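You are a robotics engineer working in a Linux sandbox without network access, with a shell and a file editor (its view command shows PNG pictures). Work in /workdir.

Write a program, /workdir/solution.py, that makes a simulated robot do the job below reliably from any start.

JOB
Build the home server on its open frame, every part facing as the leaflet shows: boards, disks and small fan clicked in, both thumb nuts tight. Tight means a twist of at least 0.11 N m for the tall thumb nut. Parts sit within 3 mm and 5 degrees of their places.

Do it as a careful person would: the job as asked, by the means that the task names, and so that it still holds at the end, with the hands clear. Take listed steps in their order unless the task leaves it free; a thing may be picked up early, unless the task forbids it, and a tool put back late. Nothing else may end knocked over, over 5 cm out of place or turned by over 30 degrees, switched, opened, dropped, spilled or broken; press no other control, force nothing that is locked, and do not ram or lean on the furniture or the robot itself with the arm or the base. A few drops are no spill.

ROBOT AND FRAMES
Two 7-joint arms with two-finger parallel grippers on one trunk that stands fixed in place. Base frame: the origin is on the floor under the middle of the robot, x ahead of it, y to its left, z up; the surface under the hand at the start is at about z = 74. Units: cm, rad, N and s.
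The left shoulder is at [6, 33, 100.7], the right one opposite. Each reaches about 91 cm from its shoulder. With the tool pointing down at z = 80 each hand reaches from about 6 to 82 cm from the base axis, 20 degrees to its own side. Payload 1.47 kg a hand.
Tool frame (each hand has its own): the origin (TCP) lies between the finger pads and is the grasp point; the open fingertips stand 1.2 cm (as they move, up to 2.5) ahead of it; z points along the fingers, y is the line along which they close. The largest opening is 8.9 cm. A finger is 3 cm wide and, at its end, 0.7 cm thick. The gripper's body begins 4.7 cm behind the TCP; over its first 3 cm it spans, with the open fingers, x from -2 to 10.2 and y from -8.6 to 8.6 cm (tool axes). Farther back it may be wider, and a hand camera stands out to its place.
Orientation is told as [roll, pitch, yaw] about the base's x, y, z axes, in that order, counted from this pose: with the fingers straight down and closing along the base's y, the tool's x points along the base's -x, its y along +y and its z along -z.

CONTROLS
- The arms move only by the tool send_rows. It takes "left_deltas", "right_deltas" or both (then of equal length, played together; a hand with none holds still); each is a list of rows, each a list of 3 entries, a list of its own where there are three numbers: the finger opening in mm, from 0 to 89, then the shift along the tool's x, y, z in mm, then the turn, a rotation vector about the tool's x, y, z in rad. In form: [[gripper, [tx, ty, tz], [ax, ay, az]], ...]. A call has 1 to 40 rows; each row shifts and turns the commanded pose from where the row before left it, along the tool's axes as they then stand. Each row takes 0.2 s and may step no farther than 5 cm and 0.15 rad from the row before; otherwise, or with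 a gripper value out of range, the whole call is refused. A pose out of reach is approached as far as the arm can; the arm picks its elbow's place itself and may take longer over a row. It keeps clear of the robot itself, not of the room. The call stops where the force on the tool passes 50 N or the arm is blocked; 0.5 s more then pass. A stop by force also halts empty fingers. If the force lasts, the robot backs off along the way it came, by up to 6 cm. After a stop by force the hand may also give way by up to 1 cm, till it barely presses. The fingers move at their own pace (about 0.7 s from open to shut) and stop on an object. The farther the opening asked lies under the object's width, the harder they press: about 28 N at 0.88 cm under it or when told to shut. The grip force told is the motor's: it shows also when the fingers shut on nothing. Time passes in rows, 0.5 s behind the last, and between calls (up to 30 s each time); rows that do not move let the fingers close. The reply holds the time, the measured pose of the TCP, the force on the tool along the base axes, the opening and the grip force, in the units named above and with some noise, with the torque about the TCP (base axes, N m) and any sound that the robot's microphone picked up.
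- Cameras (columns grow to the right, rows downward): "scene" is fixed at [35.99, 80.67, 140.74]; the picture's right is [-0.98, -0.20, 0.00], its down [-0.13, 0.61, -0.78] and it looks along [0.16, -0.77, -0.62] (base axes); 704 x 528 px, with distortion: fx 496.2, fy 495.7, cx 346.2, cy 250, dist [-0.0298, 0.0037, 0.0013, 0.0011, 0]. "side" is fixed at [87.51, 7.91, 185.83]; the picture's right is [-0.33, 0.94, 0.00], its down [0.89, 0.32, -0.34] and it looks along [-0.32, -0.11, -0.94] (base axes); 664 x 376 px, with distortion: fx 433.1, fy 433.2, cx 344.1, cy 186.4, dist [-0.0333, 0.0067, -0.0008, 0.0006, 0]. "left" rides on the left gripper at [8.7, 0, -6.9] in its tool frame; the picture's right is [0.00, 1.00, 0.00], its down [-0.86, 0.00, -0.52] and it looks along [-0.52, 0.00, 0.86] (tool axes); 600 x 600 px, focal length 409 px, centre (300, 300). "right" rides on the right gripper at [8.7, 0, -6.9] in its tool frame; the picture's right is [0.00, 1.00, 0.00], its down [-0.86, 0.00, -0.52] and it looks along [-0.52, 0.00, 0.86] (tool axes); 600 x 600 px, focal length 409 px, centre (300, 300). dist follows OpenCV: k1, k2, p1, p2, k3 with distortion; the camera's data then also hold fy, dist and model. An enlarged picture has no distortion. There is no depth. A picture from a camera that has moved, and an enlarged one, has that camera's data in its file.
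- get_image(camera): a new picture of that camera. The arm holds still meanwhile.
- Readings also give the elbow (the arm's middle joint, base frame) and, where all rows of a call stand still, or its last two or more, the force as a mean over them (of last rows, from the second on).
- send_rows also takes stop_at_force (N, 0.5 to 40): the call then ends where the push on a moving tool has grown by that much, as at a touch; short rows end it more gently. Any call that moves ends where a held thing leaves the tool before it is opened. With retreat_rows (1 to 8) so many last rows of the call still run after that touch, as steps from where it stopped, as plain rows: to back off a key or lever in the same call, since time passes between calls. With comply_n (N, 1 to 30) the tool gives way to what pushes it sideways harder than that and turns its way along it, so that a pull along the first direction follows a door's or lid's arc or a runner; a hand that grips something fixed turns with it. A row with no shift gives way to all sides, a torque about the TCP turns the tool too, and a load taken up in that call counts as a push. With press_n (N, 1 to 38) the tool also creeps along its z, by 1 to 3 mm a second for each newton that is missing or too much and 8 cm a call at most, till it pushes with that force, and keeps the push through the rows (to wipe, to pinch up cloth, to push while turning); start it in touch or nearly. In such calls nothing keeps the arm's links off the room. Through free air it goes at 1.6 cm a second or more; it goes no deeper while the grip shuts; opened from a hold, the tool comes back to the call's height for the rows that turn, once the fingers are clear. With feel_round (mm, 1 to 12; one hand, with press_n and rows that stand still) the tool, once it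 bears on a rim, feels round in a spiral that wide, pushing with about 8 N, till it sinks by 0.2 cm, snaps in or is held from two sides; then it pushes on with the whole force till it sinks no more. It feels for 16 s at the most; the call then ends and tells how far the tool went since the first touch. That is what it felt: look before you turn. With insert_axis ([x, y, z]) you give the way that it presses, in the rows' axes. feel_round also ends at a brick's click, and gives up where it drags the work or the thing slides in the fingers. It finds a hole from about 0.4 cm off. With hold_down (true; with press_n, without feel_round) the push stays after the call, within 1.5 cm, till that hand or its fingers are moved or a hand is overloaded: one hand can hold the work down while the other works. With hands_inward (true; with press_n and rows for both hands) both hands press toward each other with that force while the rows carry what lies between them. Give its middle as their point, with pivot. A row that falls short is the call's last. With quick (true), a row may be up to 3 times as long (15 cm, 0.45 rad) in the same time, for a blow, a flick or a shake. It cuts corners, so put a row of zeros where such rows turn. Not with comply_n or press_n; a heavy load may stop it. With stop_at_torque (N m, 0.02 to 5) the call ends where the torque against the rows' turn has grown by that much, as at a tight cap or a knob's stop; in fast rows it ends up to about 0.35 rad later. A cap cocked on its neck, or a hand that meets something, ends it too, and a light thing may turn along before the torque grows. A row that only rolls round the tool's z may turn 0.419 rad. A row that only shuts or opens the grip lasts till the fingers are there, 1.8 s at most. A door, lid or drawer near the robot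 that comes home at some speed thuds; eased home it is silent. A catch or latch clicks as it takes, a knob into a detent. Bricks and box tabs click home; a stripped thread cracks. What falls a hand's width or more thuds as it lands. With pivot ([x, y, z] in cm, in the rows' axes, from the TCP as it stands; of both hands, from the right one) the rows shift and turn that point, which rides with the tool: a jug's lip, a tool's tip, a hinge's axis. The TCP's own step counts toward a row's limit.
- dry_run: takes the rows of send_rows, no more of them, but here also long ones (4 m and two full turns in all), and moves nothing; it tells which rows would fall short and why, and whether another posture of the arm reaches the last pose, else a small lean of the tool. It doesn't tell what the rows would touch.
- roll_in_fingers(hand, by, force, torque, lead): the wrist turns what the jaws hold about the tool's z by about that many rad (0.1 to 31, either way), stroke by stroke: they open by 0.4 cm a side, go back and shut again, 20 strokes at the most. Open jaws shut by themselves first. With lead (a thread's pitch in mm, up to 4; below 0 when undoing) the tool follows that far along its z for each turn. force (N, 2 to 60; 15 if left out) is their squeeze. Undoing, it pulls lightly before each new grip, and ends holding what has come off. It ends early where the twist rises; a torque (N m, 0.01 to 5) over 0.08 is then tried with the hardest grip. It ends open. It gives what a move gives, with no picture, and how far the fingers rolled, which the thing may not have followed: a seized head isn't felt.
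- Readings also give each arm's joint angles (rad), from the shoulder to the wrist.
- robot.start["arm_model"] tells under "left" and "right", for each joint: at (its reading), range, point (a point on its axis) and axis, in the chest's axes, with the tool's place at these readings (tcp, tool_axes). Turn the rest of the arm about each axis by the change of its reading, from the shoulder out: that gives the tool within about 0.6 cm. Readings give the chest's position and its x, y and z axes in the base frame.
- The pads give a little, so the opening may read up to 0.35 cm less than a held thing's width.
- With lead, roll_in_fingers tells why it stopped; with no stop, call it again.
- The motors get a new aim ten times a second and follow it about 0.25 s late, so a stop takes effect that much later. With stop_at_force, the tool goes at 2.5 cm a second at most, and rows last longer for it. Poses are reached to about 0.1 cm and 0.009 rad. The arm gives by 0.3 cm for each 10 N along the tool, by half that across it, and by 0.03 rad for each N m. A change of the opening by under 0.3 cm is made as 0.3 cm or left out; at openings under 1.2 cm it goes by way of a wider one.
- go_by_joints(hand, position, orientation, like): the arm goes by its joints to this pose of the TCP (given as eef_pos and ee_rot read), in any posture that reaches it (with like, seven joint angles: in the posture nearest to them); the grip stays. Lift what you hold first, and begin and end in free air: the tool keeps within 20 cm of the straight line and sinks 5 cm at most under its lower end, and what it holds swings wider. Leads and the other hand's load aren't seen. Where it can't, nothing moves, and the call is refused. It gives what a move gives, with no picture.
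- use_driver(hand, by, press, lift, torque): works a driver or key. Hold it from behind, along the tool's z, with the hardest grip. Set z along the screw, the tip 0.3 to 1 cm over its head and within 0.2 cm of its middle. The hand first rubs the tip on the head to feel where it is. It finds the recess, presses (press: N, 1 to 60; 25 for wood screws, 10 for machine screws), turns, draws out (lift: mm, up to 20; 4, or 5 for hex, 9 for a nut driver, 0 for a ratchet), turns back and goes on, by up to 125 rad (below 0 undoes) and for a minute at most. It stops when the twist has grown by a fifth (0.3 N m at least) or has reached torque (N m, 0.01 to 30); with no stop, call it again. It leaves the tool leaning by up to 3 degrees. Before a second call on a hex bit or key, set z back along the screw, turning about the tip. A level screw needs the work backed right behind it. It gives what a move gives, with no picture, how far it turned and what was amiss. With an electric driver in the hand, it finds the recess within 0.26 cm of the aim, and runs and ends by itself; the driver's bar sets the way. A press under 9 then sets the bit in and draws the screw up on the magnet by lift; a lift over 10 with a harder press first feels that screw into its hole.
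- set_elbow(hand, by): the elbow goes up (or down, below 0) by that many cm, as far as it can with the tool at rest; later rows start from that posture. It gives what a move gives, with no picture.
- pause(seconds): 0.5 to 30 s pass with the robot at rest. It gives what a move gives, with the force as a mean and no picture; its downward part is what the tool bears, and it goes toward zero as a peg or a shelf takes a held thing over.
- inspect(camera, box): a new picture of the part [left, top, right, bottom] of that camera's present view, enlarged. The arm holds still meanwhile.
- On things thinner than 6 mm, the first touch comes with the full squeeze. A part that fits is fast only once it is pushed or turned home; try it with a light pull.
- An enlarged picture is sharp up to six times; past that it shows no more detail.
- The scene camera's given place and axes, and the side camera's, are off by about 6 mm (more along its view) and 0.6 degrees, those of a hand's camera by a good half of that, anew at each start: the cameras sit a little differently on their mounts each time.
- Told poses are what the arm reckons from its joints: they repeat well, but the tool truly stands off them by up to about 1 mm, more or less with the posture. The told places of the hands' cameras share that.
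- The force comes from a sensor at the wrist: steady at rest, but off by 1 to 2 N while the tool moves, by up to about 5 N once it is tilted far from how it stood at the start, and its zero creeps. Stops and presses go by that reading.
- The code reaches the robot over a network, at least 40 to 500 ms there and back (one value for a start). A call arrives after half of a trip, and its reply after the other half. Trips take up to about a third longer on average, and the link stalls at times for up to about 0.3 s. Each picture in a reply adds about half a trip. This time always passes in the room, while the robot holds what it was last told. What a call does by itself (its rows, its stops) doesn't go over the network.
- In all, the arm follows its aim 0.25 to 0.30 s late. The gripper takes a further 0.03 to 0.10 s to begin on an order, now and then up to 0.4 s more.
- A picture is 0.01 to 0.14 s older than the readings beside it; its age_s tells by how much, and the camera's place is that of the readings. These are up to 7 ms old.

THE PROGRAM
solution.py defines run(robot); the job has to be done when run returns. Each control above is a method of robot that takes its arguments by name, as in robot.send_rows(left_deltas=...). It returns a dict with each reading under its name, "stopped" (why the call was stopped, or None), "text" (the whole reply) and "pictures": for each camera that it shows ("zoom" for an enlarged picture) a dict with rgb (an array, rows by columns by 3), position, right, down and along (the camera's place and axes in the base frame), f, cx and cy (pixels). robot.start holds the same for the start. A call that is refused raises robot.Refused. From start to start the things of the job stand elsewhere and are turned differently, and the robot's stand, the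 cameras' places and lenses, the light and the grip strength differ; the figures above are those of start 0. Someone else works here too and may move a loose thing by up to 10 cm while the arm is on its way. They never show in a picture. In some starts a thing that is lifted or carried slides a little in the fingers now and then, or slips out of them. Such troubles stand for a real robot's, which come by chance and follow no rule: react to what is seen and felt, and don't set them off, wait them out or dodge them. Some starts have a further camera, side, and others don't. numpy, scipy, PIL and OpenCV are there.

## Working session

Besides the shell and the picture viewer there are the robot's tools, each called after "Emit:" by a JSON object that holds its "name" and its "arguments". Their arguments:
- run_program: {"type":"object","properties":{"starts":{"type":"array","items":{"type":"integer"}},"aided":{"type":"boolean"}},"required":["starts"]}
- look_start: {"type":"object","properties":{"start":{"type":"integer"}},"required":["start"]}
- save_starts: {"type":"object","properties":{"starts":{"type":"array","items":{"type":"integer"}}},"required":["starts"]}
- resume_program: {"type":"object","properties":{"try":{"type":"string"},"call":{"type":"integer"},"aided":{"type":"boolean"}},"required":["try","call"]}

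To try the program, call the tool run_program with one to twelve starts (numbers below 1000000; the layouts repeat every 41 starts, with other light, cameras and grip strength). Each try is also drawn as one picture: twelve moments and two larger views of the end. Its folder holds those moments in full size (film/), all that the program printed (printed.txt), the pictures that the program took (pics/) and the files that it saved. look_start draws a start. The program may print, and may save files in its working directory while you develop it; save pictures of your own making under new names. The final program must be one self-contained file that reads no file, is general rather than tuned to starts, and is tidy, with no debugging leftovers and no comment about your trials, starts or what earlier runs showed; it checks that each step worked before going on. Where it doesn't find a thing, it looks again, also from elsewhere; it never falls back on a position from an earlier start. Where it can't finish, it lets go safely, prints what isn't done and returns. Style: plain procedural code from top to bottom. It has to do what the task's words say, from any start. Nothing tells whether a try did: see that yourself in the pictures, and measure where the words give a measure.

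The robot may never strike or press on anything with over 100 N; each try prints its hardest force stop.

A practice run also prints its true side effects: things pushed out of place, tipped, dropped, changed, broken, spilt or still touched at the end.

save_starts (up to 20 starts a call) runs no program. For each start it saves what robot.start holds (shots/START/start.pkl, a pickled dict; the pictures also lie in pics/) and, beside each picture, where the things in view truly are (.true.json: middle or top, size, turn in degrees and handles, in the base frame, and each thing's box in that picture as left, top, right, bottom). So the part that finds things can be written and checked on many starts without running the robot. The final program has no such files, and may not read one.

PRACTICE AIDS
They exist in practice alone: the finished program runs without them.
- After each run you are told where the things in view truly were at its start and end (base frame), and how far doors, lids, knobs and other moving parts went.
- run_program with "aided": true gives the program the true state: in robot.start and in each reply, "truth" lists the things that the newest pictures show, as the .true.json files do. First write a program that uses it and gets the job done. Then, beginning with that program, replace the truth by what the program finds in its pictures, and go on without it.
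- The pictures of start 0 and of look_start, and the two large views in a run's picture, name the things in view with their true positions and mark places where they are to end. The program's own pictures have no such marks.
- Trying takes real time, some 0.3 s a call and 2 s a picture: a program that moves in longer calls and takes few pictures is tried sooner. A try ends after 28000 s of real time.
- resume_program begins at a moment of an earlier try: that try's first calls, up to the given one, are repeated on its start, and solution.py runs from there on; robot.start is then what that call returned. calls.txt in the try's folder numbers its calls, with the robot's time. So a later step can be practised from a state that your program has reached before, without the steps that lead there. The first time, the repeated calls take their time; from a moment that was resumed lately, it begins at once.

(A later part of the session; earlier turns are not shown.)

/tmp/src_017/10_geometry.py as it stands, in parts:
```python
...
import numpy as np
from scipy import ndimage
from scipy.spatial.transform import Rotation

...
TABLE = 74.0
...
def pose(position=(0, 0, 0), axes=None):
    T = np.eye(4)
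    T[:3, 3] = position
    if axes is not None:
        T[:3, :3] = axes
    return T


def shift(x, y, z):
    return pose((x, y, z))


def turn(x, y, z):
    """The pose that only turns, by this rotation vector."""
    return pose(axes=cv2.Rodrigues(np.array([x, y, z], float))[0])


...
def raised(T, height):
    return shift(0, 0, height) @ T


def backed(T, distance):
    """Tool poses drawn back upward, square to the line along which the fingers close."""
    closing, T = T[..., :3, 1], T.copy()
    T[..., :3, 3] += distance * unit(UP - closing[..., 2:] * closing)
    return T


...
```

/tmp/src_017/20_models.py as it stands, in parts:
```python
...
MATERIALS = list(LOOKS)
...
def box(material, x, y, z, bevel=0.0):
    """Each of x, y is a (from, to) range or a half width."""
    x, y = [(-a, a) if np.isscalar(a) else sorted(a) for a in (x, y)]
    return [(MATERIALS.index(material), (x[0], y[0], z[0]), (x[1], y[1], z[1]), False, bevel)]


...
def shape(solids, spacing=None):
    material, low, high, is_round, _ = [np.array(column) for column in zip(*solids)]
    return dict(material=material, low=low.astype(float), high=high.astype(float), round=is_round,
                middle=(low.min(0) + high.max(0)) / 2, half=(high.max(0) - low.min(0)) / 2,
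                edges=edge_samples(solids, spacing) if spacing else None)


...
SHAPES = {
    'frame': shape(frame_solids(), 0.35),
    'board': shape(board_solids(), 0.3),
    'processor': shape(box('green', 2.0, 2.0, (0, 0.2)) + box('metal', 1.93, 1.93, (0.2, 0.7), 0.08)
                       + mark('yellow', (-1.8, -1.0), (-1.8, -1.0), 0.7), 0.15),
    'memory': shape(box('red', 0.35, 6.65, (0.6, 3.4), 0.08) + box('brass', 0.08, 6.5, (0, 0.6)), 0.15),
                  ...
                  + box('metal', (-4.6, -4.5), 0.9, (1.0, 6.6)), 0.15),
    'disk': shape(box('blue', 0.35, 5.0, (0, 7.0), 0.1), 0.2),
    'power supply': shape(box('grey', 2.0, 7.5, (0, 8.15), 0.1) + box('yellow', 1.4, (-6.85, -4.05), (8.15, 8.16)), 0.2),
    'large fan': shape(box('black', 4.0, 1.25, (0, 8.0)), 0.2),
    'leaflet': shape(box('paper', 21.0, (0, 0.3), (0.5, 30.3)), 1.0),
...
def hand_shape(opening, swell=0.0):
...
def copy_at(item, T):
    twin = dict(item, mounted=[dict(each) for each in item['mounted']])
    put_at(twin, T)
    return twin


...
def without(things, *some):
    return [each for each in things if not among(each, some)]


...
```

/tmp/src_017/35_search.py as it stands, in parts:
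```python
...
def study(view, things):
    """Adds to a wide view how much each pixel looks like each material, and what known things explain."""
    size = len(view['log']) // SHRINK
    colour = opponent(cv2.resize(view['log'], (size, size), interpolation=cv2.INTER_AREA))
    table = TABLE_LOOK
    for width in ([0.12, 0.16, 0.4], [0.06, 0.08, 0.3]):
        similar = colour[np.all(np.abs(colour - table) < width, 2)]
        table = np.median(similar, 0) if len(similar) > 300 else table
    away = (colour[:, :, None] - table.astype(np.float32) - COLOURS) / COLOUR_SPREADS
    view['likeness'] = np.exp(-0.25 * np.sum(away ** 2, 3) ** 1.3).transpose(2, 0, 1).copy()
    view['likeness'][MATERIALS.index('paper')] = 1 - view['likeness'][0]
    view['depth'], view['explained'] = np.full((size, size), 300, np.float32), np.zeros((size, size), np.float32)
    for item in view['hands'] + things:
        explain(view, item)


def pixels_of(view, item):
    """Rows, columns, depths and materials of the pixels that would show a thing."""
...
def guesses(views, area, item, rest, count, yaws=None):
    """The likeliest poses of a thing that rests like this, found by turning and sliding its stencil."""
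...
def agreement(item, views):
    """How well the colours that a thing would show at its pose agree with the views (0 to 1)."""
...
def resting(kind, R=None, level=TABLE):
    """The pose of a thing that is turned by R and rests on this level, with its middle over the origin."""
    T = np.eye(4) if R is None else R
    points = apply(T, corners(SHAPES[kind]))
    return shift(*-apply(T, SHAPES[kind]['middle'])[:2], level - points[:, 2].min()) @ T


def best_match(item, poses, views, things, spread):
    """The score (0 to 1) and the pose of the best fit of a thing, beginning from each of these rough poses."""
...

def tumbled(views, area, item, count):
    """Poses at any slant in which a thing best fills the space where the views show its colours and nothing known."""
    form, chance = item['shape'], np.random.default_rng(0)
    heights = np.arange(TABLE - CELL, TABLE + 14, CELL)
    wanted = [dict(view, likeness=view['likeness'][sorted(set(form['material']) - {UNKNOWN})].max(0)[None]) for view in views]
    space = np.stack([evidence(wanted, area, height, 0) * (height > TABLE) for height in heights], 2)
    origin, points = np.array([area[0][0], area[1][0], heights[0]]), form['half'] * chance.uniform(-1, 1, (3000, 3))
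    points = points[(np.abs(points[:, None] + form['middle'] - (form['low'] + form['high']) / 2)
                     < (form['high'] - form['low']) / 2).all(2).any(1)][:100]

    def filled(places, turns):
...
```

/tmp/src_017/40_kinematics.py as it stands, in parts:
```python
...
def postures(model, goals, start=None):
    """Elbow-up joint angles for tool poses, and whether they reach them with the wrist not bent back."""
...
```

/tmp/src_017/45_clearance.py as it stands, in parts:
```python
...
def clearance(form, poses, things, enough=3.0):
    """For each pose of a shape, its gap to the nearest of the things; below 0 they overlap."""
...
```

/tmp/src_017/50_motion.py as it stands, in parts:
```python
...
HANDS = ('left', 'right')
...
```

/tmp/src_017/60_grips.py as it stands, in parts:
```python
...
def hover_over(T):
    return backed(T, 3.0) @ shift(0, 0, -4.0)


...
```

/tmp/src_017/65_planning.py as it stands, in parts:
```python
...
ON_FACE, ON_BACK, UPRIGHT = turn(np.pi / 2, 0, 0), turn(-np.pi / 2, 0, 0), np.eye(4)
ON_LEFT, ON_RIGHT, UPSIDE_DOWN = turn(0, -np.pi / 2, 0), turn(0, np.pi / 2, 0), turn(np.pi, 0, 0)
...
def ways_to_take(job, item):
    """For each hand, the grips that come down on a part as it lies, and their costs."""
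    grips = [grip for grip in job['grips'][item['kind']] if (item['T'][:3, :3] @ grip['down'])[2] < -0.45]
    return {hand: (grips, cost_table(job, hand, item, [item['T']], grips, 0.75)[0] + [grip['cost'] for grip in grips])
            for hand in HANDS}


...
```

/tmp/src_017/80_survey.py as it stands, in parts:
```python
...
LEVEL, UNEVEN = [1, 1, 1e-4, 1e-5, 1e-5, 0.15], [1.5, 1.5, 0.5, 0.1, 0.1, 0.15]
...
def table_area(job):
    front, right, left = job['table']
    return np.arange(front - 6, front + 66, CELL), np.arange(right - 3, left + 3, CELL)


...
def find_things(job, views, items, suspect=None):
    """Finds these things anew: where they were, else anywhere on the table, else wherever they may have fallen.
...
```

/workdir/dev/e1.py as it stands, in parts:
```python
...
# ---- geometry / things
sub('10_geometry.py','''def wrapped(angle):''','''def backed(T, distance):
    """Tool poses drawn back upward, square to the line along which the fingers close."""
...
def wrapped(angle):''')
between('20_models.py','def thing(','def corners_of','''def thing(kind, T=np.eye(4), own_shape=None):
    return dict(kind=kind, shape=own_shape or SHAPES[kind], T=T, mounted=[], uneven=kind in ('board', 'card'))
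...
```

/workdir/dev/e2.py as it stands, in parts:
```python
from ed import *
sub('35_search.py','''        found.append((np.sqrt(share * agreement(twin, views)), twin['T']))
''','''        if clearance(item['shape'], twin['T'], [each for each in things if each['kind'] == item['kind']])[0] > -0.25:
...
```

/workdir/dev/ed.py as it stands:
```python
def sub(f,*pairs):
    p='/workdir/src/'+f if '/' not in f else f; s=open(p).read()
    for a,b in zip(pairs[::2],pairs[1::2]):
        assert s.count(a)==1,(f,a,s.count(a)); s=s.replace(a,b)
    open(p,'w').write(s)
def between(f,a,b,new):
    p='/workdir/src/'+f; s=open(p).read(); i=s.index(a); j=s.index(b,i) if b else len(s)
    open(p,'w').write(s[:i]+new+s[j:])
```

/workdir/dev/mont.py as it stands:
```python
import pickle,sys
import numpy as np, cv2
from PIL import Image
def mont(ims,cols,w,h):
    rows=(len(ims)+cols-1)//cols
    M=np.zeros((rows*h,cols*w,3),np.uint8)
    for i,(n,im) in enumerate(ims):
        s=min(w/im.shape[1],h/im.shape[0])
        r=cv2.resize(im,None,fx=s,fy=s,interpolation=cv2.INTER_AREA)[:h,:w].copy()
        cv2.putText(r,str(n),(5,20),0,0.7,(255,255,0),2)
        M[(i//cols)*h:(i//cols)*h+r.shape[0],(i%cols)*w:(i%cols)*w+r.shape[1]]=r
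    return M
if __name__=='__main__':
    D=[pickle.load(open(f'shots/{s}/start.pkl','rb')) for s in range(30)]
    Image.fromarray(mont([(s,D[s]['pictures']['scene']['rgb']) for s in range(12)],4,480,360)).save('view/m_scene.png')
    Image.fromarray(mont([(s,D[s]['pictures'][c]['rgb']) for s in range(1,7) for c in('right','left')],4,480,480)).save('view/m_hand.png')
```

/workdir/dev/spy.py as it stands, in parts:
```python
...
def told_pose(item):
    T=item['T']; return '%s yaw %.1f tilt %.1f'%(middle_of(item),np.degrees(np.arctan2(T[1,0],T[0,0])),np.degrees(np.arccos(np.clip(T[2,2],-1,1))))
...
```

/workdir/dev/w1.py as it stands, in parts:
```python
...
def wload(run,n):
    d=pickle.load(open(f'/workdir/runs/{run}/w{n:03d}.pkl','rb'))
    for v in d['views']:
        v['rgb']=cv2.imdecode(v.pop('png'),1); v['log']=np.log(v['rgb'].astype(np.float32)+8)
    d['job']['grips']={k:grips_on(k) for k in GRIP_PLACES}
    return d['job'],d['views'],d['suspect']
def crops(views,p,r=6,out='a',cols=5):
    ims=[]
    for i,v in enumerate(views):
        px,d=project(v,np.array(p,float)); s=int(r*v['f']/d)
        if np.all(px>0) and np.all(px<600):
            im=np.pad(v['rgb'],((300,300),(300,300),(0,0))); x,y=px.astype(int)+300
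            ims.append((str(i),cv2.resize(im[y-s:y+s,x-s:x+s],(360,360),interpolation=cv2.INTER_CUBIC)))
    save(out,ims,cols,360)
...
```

```bash
cd /workdir; ls runs/017_start10/ | grep -i disk | tr '\n' ' '; cat dev/mm.py
```

```text
s435_see_disk.jpg s440_hold_disk.jpg s445_seat_disk.jpg s446_side_disk.jpg s448_seat_disk.jpg s449_side_disk.jpg s466_see_disk.jpg s471_hold_disk.jpg s513_see_disk.jpg s519_hold_disk.jpg s563_see_disk.jpg s567_hold_disk.jpg s575_see_disk.jpg s577_see_disk.jpg s588_seat_disk.jpg s589_side_disk.jpg s591_seat_disk.jpg s592_side_disk.jpg s645_see_disk.jpg s651_hold_disk.jpg s654_seat_disk.jpg s655_side_disk.jpg s657_seat_disk.jpg s658_side_disk.jpg s666_seat_disk.jpg s667_side_disk.jpg s669_seat_disk.jpg s670_side_disk.jpg s725_see_disk.jpg s731_hold_disk.jpg s734_seat_disk.jpg s735_side_disk.jpg s737_seat_disk.jpg s738_side_disk.jpg s787_see_disk.jpg s793_hold_disk.jpg s796_seat_disk.jpg s797_side_disk.jpg s799_seat_disk.jpg s800_side_disk.jpg s844_see_disk.jpg s850_hold_disk.jpg s853_seat_disk.jpg s854_side_disk.jpg s856_seat_disk.jpg s857_side_disk.jpg s898_see_disk.jpg s903_hold_disk.jpg s906_seat_disk.jpg s907_side_disk.jpg s909_seat_disk.jpg s910_side_disk.jpg #!/usr/bin/env python3
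# usage: mm.py out cols size [r] files...
import sys,os,numpy as np
sys.path.insert(0,'/workdir/dev')
from mont import mont
from PIL import Image
out,cols,size=sys.argv[1],int(sys.argv[2]),int(sys.argv[3]); fs=sys.argv[4:]
rot=fs[0]=='r'
if rot: fs=fs[1:]
ims=[]
for f in fs:
    a=np.array(Image.open(f).convert('RGB'))
    if rot: a=a[::-1,::-1]
    ims.append((os.path.basename(f)[:-4],a))
h=int(size*ims[0][1].shape[0]/ims[0][1].shape[1])
Image.fromarray(mont(ims,cols,size,h)).save('/workdir/view/'+out+'.png')
```

```bash
cd /workdir; R=runs/017_start10; python3 dev/mm.py d1 3 520 $R/s466_see_disk.jpg $R/s513_see_disk.jpg $R/s563_see_disk.jpg $R/s575_see_disk.jpg $R/s589_side_disk.jpg $R/s446_side_disk.jpg
```

```text
(no output)
```

View /workdir/view/d1.png

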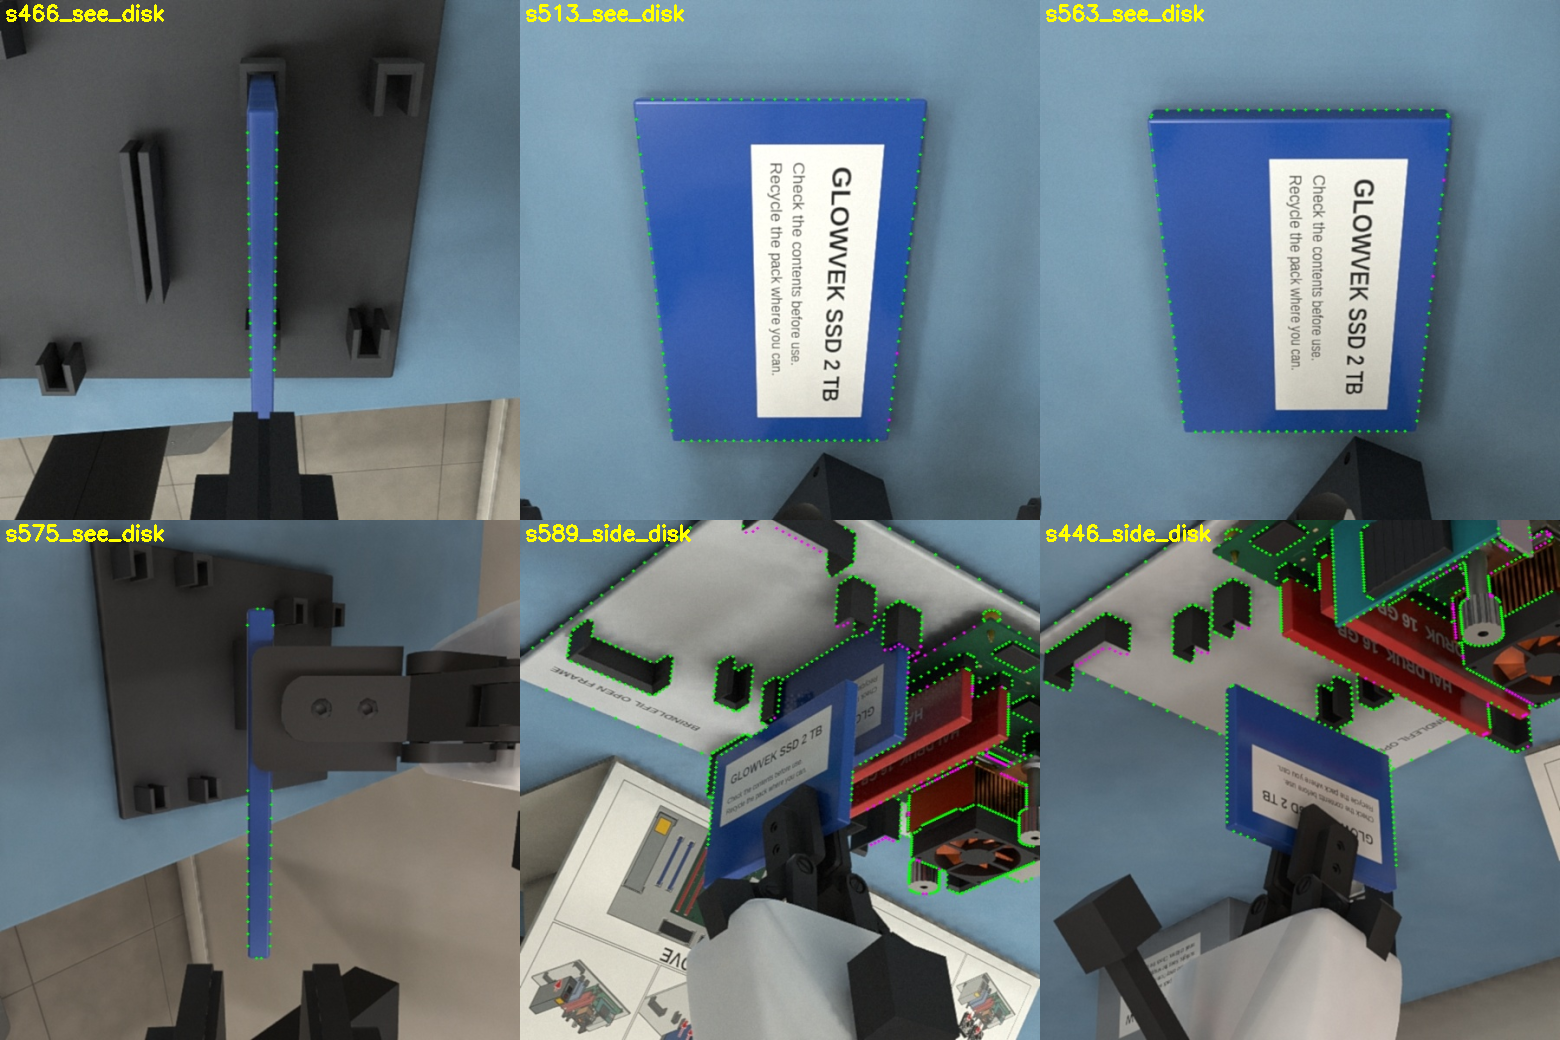

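```bash
cd /workdir/dev; cat w1.py; cat p3.py; cat r1.py; ls ../runs/017_start4/w*.pkl
```

```text
from lib import *
def wload(run,n):
    d=pickle.load(open(f'/workdir/runs/{run}/w{n:03d}.pkl','rb'))
    for v in d['views']:
        v['rgb']=cv2.imdecode(v.pop('png'),1); v['log']=np.log(v['rgb'].astype(np.float32)+8)
    d['job']['grips']={k:grips_on(k) for k in GRIP_PLACES}
    return d['job'],d['views'],d['suspect']
def crops(views,p,r=6,out='a',cols=5):
    ims=[]
    for i,v in enumerate(views):
        px,d=project(v,np.array(p,float)); s=int(r*v['f']/d)
        if np.all(px>0) and np.all(px<600):
            im=np.pad(v['rgb'],((300,300),(300,300),(0,0))); x,y=px.astype(int)+300
            ims.append((str(i),cv2.resize(im[y-s:y+s,x-s:x+s],(360,360),interpolation=cv2.INTER_CUBIC)))
    save(out,ims,cols,360)
if __name__=='__main__':
    job,views,suspect=wload(sys.argv[1],int(sys.argv[2])); crops(views,eval(sys.argv[3]),8)
from p1 import *
rng=np.random.default_rng(1)
for s in map(int,sys.argv[1:]):
  for kind,R in [('memory',ON_LEFT),('disk',ON_RIGHT),('processor',UPSIDE_DOWN),('small fan',UPSIDE_DOWN),('cooler',ON_LEFT),('cooler',UPSIDE_DOWN),('power supply',ON_LEFT),('large fan',ON_FACE),('nut',UPSIDE_DOWN)]:
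    job,fr=offline_job(s); t0=time.time()
    for step in leaflet_steps():
        item=[w for w in job['loose'] if w['kind']==step['kind']][0]; job['loose']=without(job['loose'],item)
        if step['kind']==kind: break
        item['T']=goals_of(job,step)[0]
    while True:
        item['T']=shift(rng.uniform(job['table'][0]+5,68),rng.uniform(-45,45),0)@turn(0,0,rng.uniform(0,6.3))@resting(kind,R)
        if clearance(item['shape'],item['T'],without(job['things'],item))[0]>1.5: break
    p=middle_of(item)
    print(s,kind,p.round(),route_of(job,item,step),round(time.time()-t0),flush=True)
from lib import *
def ck(run,n):
    job=pickle.load(open(f'/workdir/runs/{run}/c{n:03d}.pkl','rb')); job['grips']={k:grips_on(k) for k in GRIP_PLACES}; return job
if __name__=='__main__':
  for run,n in(('013_start7',197),('013_start26',221),('013_start26',179)):
    job=ck(run,n); item=[p for p in job['parts'] if p['kind']=='nut'][0]; level_nut(item)
    kind,seat,_,_=job['todo'][0]
    goals=[job['frame']['T']@seat@v for v in variants('nut')]
    c,hand,grip,T=plan(job,item,goals,3)
    job[hand].update({'held':item,'in hand':inverse(grip['T'])}); job['now'][hand+'_gripper_width']=1.64
    h=raised(item['T']@grip['T'],7); tool_is_at(job,hand,h); job['now'][hand+'_joint angles']=postures(job[hand]['model'],[h])[0][0]
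    leave,joints,arrive=route(job,hand,raised(T,3)@grip['T'])
    first=postures(job[hand]['model'],[leave],joints_of(job,hand))[0][0]
    print(run,job['table'],first,joints,sep='\n')
    Q=first+np.linspace(0,1,9)[:,None]*(joints[-1]-first)
    TT,P,_=forward(job[hand]['model'],Q)
    for t,p in zip(TT,P): print(t[:3,3],t[:3,2],t[:3,0],'wrist',p[5])
../runs/017_start4/w050.pkl
../runs/017_start4/w428.pkl
../runs/017_start4/w464.pkl
../runs/017_start4/w495.pkl
../runs/017_start4/w524.pkl
../runs/017_start4/w544.pkl
../runs/017_start4/w561.pkl
```

```bash
cd /workdir/dev; python3 -c "
from w1 import *
job,views,s=wload('017_start4',428); crops(views,(68.6,3,76.5),11,cols=5)
"
```

```text
(no output)
```

View /workdir/view/a.png

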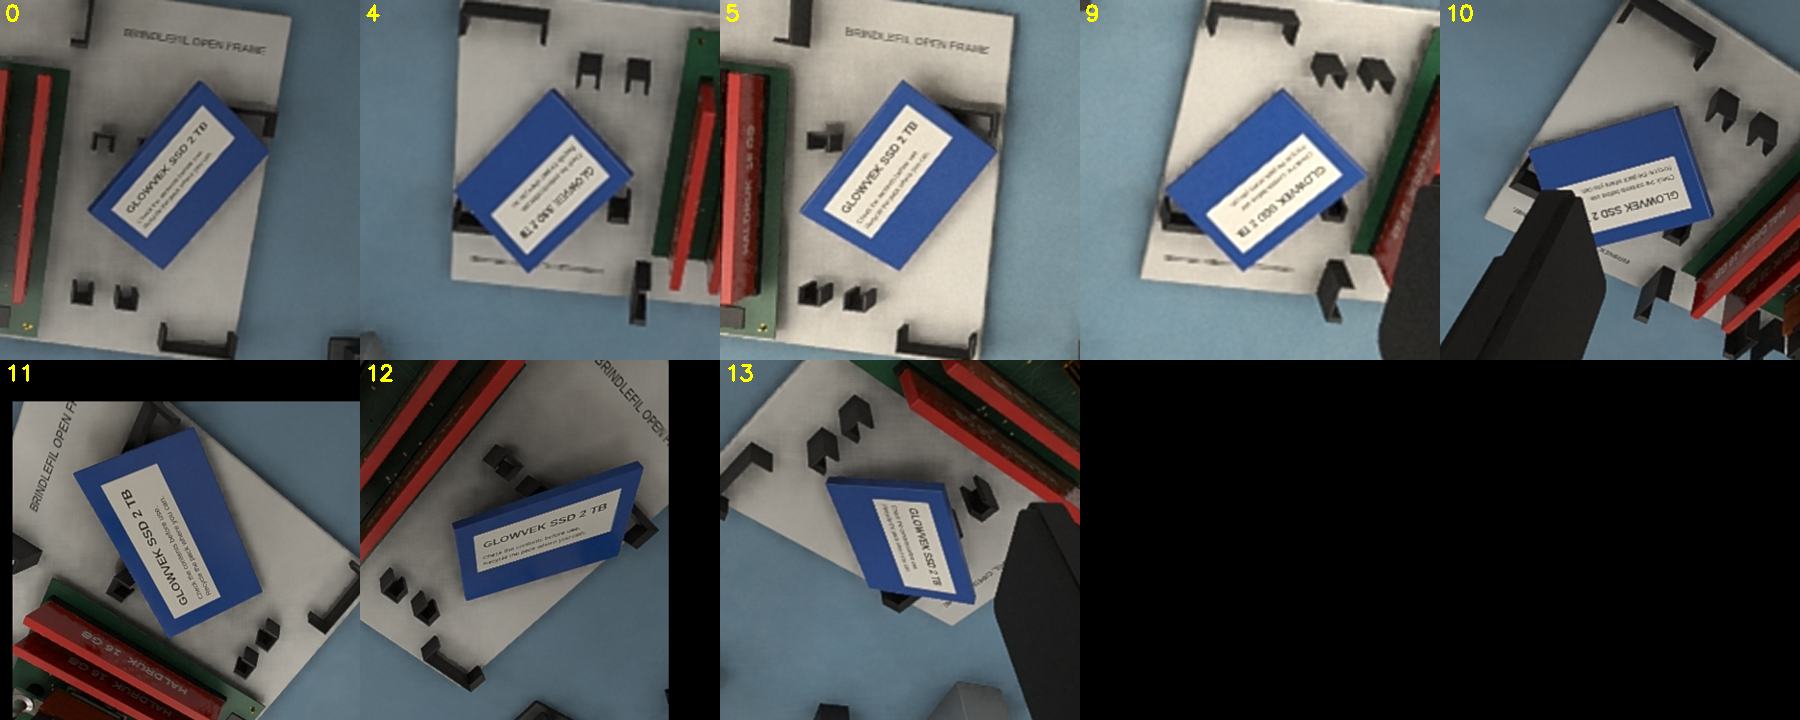

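```bash
cd /workdir/dev; cat > /tmp/a.py <<'EOF'
import sys; sys.path.insert(0,'/workdir/dev')
from w1 import *
job,views,s=wload('017_start4',428)
job['now']={h+'_gripper_width':8.9 for h in HANDS}
find_things(job,views,[job['frame']]+job['loose'],s)
print(told_pose(s), s['T'])
takes=ways_to_take(job,s)
for h,(g,c) in takes.items():
    print(h,len(g),np.isfinite(c).sum())
g=takes['right'][0]
T=np.array([s['T']@x['T'] for x in g])
j,ok=postures(job['right']['model'],T)
for x,t,o in zip(g,T,ok):
    if x['width']>5: print(t[:3,3],t[:3,2],o,[round(float(clearance(hand_shape(w),t,without(job['things'],s),0.8)[0]),2) for w in (7,7.9)],[round(float(clearance(hand_shape(7.9),p,without(job['things'],s),0.8)[0]),2) for p in (backed(t,1.5),backed(t,3),hover_over(t))], postures(job['right']['model'],[raised(t,8),hover_over(t)])[1])
EOF
python3 /tmp/a.py
```

```text
[68.668  3.015 76.525] yaw -130.8 tilt 65.2 [[-0.274  0.76   0.589 66.607]
 [-0.317 -0.649  0.691  0.596]
 [ 0.908  0.003  0.419 75.059]
 [ 0.     0.     0.     1.   ]]
left 42 0
right 42 0
[65.401  4.678 78.375] [ 0.461  0.138 -0.876] True [-0.18, -0.13] [0.8, 0.8, 0.8] [ True  True]
[65.466  4.816 78.056] [ 0.274  0.317 -0.908] True [-0.18, -0.13] [0.8, 0.8, 0.8] [ True  True]
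[65.339  4.731 78.375] [ 0.068  0.474 -0.878] True [-0.18, -0.13] [0.8, 0.8, 0.8] [ True  True]
[66.313  3.899 78.379] [ 0.461  0.138 -0.876] True [-0.18, -0.13] [0.8, 0.8, 0.8] [ True  True]
[66.378  4.036 78.06 ] [ 0.274  0.317 -0.908] True [-0.18, -0.12] [0.8, 0.8, 0.8] [ True  True]
[66.251  3.952 78.378] [ 0.068  0.474 -0.878] True [-0.17, -0.13] [0.8, 0.8, 0.8] [ True  True]
[67.226  3.119 78.382] [ 0.461  0.138 -0.876] True [-0.18, -0.13] [0.8, 0.8, 0.8] [ True  True]
[67.291  3.257 78.063] [ 0.274  0.317 -0.908] True [-0.18, -0.12] [0.8, 0.8, 0.8] [ True  True]
[67.164  3.172 78.381] [ 0.068  0.474 -0.878] True [-0.17, -0.12] [0.8, 0.8, 0.8] [ True  True]
[68.138  2.34  78.385] [ 0.461  0.138 -0.876] True [-0.17, -0.13] [0.8, 0.8, 0.8] [ True  True]
[68.203  2.478 78.066] [ 0.274  0.317 -0.908] True [-0.17, -0.12] [0.8, 0.8, 0.8] [ True  True]
[68.076  2.393 78.385] [ 0.068  0.474 -0.878] True [-0.17, -0.12] [0.8, 0.8, 0.8] [ True  True]
[69.05   1.56  78.388] [ 0.461  0.138 -0.876] True [-0.17, -0.12] [0.8, 0.8, 0.8] [ True  True]
[69.116  1.698 78.069] [ 0.274  0.317 -0.908] True [-0.17, -0.11] [0.8, 0.8, 0.8] [ True  True]
[68.988  1.613 78.388] [ 0.068  0.474 -0.878] True [-0.16, -0.12] [0.8, 0.8, 0.8] [ True  True]
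[69.963  0.781 78.391] [ 0.461  0.138 -0.876] True [-0.17, -0.12] [0.8, 0.8, 0.8] [ True  True]
[70.028  0.919 78.072] [ 0.274  0.317 -0.908] True [-0.17, -0.11] [0.8, 0.8, 0.8] [ True  True]
[69.901  0.834 78.391] [ 0.068  0.474 -0.878] True [-0.16, -0.11] [0.8, 0.8, 0.8] [ True  True]
[70.875  0.002 78.394] [ 0.461  0.138 -0.876] True [-0.16, -0.12] [0.8, 0.8, 0.8] [ True  True]
[70.941  0.139 78.075] [ 0.274  0.317 -0.908] True [-0.17, -0.11] [0.8, 0.8, 0.8] [ True  True]
[70.813  0.055 78.394] [ 0.068  0.474 -0.878] True [-0.08, 0.18] [0.8, 0.8, 0.8] [ True  True]
[65.339  4.731 78.375] [ 0.068  0.474 -0.878] True [-0.18, -0.13] [0.8, 0.8, 0.8] [ True  True]
[65.466  4.816 78.056] [ 0.274  0.317 -0.908] True [-0.18, -0.13] [0.8, 0.8, 0.8] [ True  True]
[65.401  4.678 78.375] [ 0.461  0.138 -0.876] True [-0.18, -0.13] [0.8, 0.8, 0.8] [ True  True]
[66.251  3.952 78.378] [ 0.068  0.474 -0.878] True [-0.17, -0.13] [0.8, 0.8, 0.8] [ True  True]
[66.378  4.036 78.06 ] [ 0.274  0.317 -0.908] True [-0.18, -0.12] [0.8, 0.8, 0.8] [ True  True]
[66.313  3.899 78.379] [ 0.461  0.138 -0.876] True [-0.18, -0.13] [0.8, 0.8, 0.8] [ True  True]
[67.164  3.172 78.381] [ 0.068  0.474 -0.878] True [-0.17, -0.12] [0.8, 0.8, 0.8] [ True  True]
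[67.291  3.257 78.063] [ 0.274  0.317 -0.908] True [-0.18, -0.12] [0.8, 0.8, 0.8] [ True  True]
[67.226  3.119 78.382] [ 0.461  0.138 -0.876] True [-0.18, -0.13] [0.8, 0.8, 0.8] [ True  True]
[68.076  2.393 78.385] [ 0.068  0.474 -0.878] True [-0.17, -0.12] [0.8, 0.8, 0.8] [ True  True]
[68.203  2.478 78.066] [ 0.274  0.317 -0.908] True [-0.17, -0.12] [0.8, 0.8, 0.8] [ True  True]
[68.138  2.34  78.385] [ 0.461  0.138 -0.876] True [-0.17, -0.13] [0.8, 0.8, 0.8] [ True  True]
[68.988  1.613 78.388] [ 0.068  0.474 -0.878] True [-0.16, -0.12] [0.8, 0.8, 0.8] [ True  True]
[69.116  1.698 78.069] [ 0.274  0.317 -0.908] True [-0.17, -0.11] [0.8, 0.8, 0.8] [ True  True]
[69.05   1.56  78.388] [ 0.461  0.138 -0.876] True [-0.17, -0.12] [0.8, 0.8, 0.8] [ True  True]
[69.901  0.834 78.391] [ 0.068  0.474 -0.878] True [-0.16, -0.11] [0.8, 0.8, 0.8] [ True  True]
[70.028  0.919 78.072] [ 0.274  0.317 -0.908] True [-0.17, -0.11] [0.8, 0.8, 0.8] [ True  True]
[69.963  0.781 78.391] [ 0.461  0.138 -0.876] True [-0.17, -0.12] [0.8, 0.8, 0.8] [ True  True]
[70.813  0.055 78.394] [ 0.068  0.474 -0.878] True [-0.08, 0.18] [0.8, 0.8, 0.8] [ True  True]
[70.941  0.139 78.075] [ 0.274  0.317 -0.908] True [-0.17, -0.11] [0.8, 0.8, 0.8] [ True  True]
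[70.875  0.002 78.394] [ 0.461  0.138 -0.876] True [-0.16, -0.12] [0.8, 0.8, 0.8] [ True  True]
```

```bash
cd /workdir; python3 dev/mm.py d1 4 420 $(ls runs/017_start3/*side_power* | head -1) $(ls runs/017_start20/*side_power* | head -1) $(ls runs/017_start3/*side_large* | head -1) $(ls runs/017_start20/*side_large* | tail -1) $(ls runs/017_start3/*side_small* | head -1) $(ls runs/017_start20/*side_cooler* | head -1) $(ls runs/017_start20/*side_memory* | head -1) $(ls runs/017_start20/*side_disk* | head -1)
```

```text
(no output)
```

View /workdir/view/d1.png

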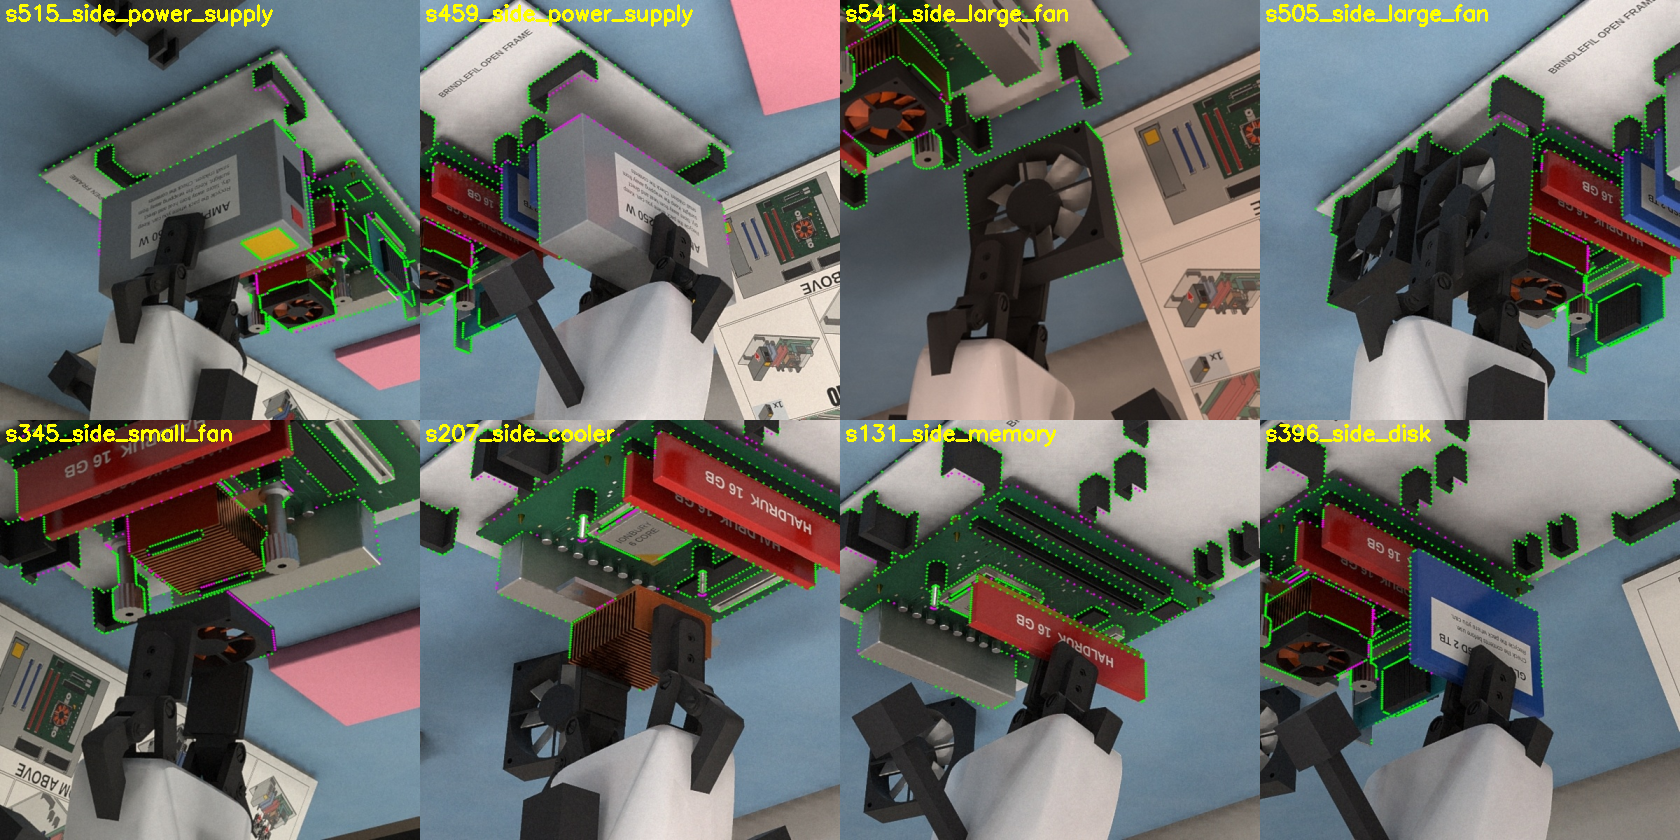

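```bash
cd /workdir; cp src/35_search.py /tmp/35_with_tumbled.py; cat > /tmp/e.py <<'EOF'
import sys; sys.path.insert(0,'/workdir/dev')
from ed import *
between('35_search.py','\n\ndef tumbled(',None,'''

def look_alikes(item, T):
    """The poses in which a thing fills about the same box as at T."""
    half, middle = item['shape']['half'], item['shape']['middle']
    return [T @ shift(*middle) @ pose(axes=R) @ shift(*-middle) for R in Rotation.create_group('O').as_matrix()
            if np.abs(np.abs(R) @ half - half).max() < 0.3]
''')
sub('10_geometry.py','from scipy import ndimage\n','')
sub('20_models.py',"""'disk': shape(box('blue', 0.35, 5.0, (0, 7.0), 0.1), 0.2),""",
"""'disk': shape(box('blue', 0.35, 5.0, (0, 7.0), 0.1) + box('cream', 0.351, 4.0, (2.8, 6.1), None), 0.2),""",
"""'large fan': shape(box('black', 4.0, 1.25, (0, 8.0)), 0.2),""",
"""'large fan': shape(box('black', 4.0, 1.25, (0, 8.0)) + box('unknown', 2.9, 1.251, (1.1, 6.9)), 0.2),""")
EOF
python3 /tmp/e.py; cat > /tmp/a.py <<'EOF'
import sys; sys.path.insert(0,'/workdir/dev')
from w1 import *
def fresh(job,s):
    for it in job['things']+job['loose']+[s]:
        if it and it['kind'] in SHAPES: it['shape']=SHAPES[it['kind']]
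for run,n in (('017_start4',428),('017_start10',510),('017_start10',560),('017_start10',643)):
    job,views,s=wload(run,n); fresh(job,s)
    t0=time.time(); find_things(job,views,[job['frame']]+job['loose'],s)
    print(run,n,told_pose(s),time.time()-t0)
    rest=without(job['things'],s)
    for v in views: study(v,rest)
    for T in look_alikes(s,s['T']):
        print('   ',told_pose(copy_at(s,T)),round(agreement(copy_at(s,T),views),2), T[:3,2])
    c=[]
    for v in views:
        r,cc,d,m=pixels_of(v,s); k=m==MATERIALS.index('cream')
        if k.sum()>30: c.append([round(float(v['likeness'][MATERIALS.index(x),r[k],cc[k]].mean()),2) for x in('cream','white','paper','grey','metal')])
    print(np.mean(c,0))
EOF
python3 /tmp/a.py
```

```text
017_start4 428 [68.668  3.015 76.525] yaw -130.8 tilt 65.2 21.21315360069275
    [68.668  3.015 76.525] yaw -130.8 tilt 114.8 0.3 [-0.589 -0.691 -0.419]
    [68.668  3.015 76.525] yaw 49.2 tilt 114.8 0.3 [-0.589 -0.691 -0.419]
    [68.668  3.015 76.525] yaw 49.2 tilt 65.2 0.49 [0.589 0.691 0.419]
    [68.668  3.015 76.525] yaw -130.8 tilt 65.2 0.49 [0.589 0.691 0.419]
[0.651 0.814 0.988 0.286 0.879]
017_start10 510 [ 68.9   -24.749  74.351] yaw -80.5 tilt 90.0 19.6609103679657
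    [ 68.9   -24.749  74.351] yaw -80.5 tilt 90.0 0.41 [-1.     0.016  0.   ]
    [ 68.9   -24.749  74.351] yaw 99.5 tilt 90.0 0.41 [-1.     0.016  0.   ]
    [ 68.9   -24.749  74.351] yaw 99.5 tilt 90.0 0.72 [ 1.    -0.016 -0.   ]
    [ 68.9   -24.749  74.351] yaw -80.5 tilt 90.0 0.72 [ 1.    -0.016 -0.   ]
[0.692 0.792 0.997 0.21  0.856]
017_start10 560 [ 68.805 -24.815  74.351] yaw -33.3 tilt 90.0 19.17964792251587
    [ 68.805 -24.815  74.351] yaw -33.3 tilt 90.0 0.37 [-0.999  0.037  0.   ]
    [ 68.805 -24.815  74.351] yaw 146.7 tilt 90.0 0.37 [-0.999  0.037  0.   ]
    [ 68.805 -24.815  74.351] yaw 146.7 tilt 90.0 0.64 [ 0.999 -0.037 -0.   ]
    [ 68.805 -24.815  74.351] yaw -33.3 tilt 90.0 0.64 [ 0.999 -0.037 -0.   ]
[0.67  0.79  0.995 0.167 0.848]
017_start10 643 [67.311 -1.633 78.313] yaw -85.4 tilt 0.3 19.365906953811646
    [67.311 -1.633 78.313] yaw -85.4 tilt 179.7 0.26 [-0.004 -0.001 -1.   ]
    [67.311 -1.633 78.313] yaw 94.6 tilt 179.7 0.26 [-0.004 -0.001 -1.   ]
    [67.311 -1.633 78.313] yaw 94.6 tilt 0.3 0.21 [0.004 0.001 1.   ]
    [67.311 -1.633 78.313] yaw -85.4 tilt 0.3 0.21 [0.004 0.001 1.   ]
[0.103 0.029 0.974 0.487 0.534]
```

```bash
cd /workdir; sed -i "s/box('cream', 0.351, 4.0/box('white', 0.351, 4.0/" src/20_models.py; cat > /tmp/a.py <<'EOF'
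import sys; sys.path.insert(0,'/workdir/dev')
from w1 import *
def fresh(job,s):
    for it in job['things']+job['loose']+[s]:
        if it and it['kind'] in SHAPES: it['shape']=SHAPES[it['kind']]
job,views,s=wload('014_start10',129); fresh(job,s)
print(told_pose(s))
job['things']=without(job['things'],s)
find_things(job,views,without([job['frame']]+job['loose'],s))
kind='processor'
out=[]
t0=time.time()
for name,R in [('up',UPRIGHT),('down',UPSIDE_DOWN)]+[('x%d'%a,turn(np.radians(a),0,0)) for a in(45,90,135)]:
  for foot in (0,0.8,1.8,3.5):
    for sc,T in guesses(views,table_area(job),s,resting(kind,R,TABLE+foot),3):
        out.append((sc,name,foot,T))
print(time.time()-t0)
out.sort(key=lambda e:-e[0])
for sc,name,foot,T in out[:30]:
    m,U=best_match(s,[T],views,job['things'],UNEVEN)
    print(round(float(sc),2),name,foot,told_pose(copy_at(s,T)),'->',round(m,2),told_pose(copy_at(s,U)))
print(time.time()-t0)
crops(views,(65.5,13.2,77.9),6,cols=5)
EOF
python3 /tmp/a.py
```

```text
[68.877 12.97  84.854] yaw -85.4 tilt 0.3
18.376484155654907
0.53 x90 0 [75.1 18.6 76. ] yaw 90.0 tilt 90.0 -> 0.26 [75.038 18.57  77.513] yaw 92.2 tilt 84.4
0.53 x90 0 [43.6 42.6 76. ] yaw -90.0 tilt 90.0 -> 0.17 [43.095 42.788 74.347] yaw -89.4 tilt 95.7
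0.53 x90 3.5 [45.7 43.2 79.5] yaw -90.0 tilt 90.0 -> 0.17 [45.52  44.842 78.814] yaw -87.0 tilt 92.4
0.53 x90 3.5 [75.1 15.3 79.5] yaw 90.0 tilt 90.0 -> 0.27 [75.249 15.198 79.586] yaw 90.8 tilt 81.1
0.53 x90 0 [75.4 16.5 76. ] yaw 90.0 tilt 90.0 -> 0.33 [74.734 15.431 73.892] yaw 90.9 tilt 104.3
0.53 x90 0.8 [75.1 18.3 76.8] yaw 90.0 tilt 90.0 -> 0.27 [74.889 19.386 77.486] yaw 82.6 tilt 91.3
0.53 x90 3.5 [45.7 40.8 79.5] yaw -90.0 tilt 90.0 -> 0.15 [46.121 41.216 79.59 ] yaw -89.8 tilt 94.2
0.53 x90 0.8 [43.9 44.1 76.8] yaw -90.0 tilt 90.0 -> 0.16 [44.623 46.309 75.909] yaw -105.8 tilt 80.3
0.53 up 3.5 [43.    42.9   77.855] yaw 90.0 tilt 0.0 -> 0.27 [42.093 42.571 77.331] yaw 89.7 tilt 3.0
0.53 up 3.5 [43.    42.9   77.855] yaw 180.0 tilt 0.0 -> 0.26 [42.101 42.611 77.317] yaw 179.6 tilt 2.4
0.53 x90 1.8 [44.5 43.5 77.8] yaw -90.0 tilt 90.0 -> 0.16 [45.383 45.709 78.518] yaw -92.3 tilt 86.4
0.53 x90 0.8 [43.9 42.  76.8] yaw -90.0 tilt 90.0 -> 0.15 [43.992 43.264 75.89 ] yaw -92.4 tilt 99.1
0.52 up 3.5 [43.    44.1   77.855] yaw -90.0 tilt 0.0 -> 0.22 [42.267 46.531 75.902] yaw -94.9 tilt 14.2
0.52 x90 1.8 [44.5 41.4 77.8] yaw -90.0 tilt 90.0 -> 0.13 [45.285 42.175 77.853] yaw -78.1 tilt 96.4
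0.52 x90 1.8 [44.2 43.8 77.8] yaw 90.0 tilt 90.0 -> 0.18 [44.944 45.57  77.589] yaw 80.4 tilt 90.8
0.52 x135 0.8 [74.5   10.5   76.409] yaw 90.0 tilt 135.0 -> 0.47 [74.27  10.555 74.358] yaw 94.3 tilt 140.4
0.52 up 0.8 [76.9   19.2   75.155] yaw 90.0 tilt 0.0 -> 0.29 [76.918 19.226 75.486] yaw 95.4 tilt 1.0
0.51 x135 0.8 [74.2   15.3   76.409] yaw 100.0 tilt 135.0 -> 0.48 [73.897 14.641 74.358] yaw 96.2 tilt 140.9
0.51 up 0.8 [76.9   19.2   75.155] yaw 180.0 tilt 0.0 -> 0.3 [76.907 19.185 75.563] yaw -174.8 tilt 3.5
0.51 up 0.8 [76.9   19.2   75.155] yaw 0.0 tilt 0.0 -> 0.25 [77.127 19.294 75.324] yaw 13.6 tilt 2.2
0.51 x135 1.8 [73.9   15.9   77.409] yaw 100.0 tilt 135.0 -> 0.48 [73.784 15.496 74.411] yaw 96.1 tilt 142.0
0.51 x45 3.5 [43.9   43.2   79.165] yaw -90.0 tilt 45.0 -> 0.24 [44.618 45.329 78.049] yaw -90.5 tilt 45.5
0.51 x135 0.8 [74.5   12.6   76.409] yaw 90.0 tilt 135.0 -> 0.47 [74.142 11.951 74.346] yaw 94.7 tilt 140.7
0.51 x45 1.8 [43.    42.9   77.465] yaw -90.0 tilt 45.0 -> 0.19 [42.029 42.117 75.649] yaw -84.9 tilt 52.0
0.51 x135 3.5 [73.9   15.3   79.109] yaw 90.0 tilt 135.0 -> 0.25 [73.495 14.905 79.534] yaw 97.2 tilt 132.2
0.51 up 0 [77.5   19.5   74.355] yaw 100.0 tilt 0.0 -> 0.0 [68.877 12.97  84.854] yaw -85.4 tilt 0.3
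0.51 up 1.8 [76.9   18.9   76.155] yaw 180.0 tilt 0.0 -> 0.29 [76.906 19.198 75.545] yaw -175.4 tilt 1.8
0.5 up 1.8 [76.9   18.9   76.155] yaw 90.0 tilt 0.0 -> 0.31 [76.906 19.241 75.554] yaw 95.1 tilt 2.9
0.5 x45 0 [76.    18.9   75.665] yaw 90.0 tilt 45.0 -> 0.43 [76.41  19.108 74.532] yaw 94.7 tilt 44.0
0.5 up 1.8 [76.6   18.9   76.155] yaw -10.0 tilt 0.0 -> 0.3 [76.884 19.231 75.615] yaw 4.2 tilt 3.9
23.463340520858765
```

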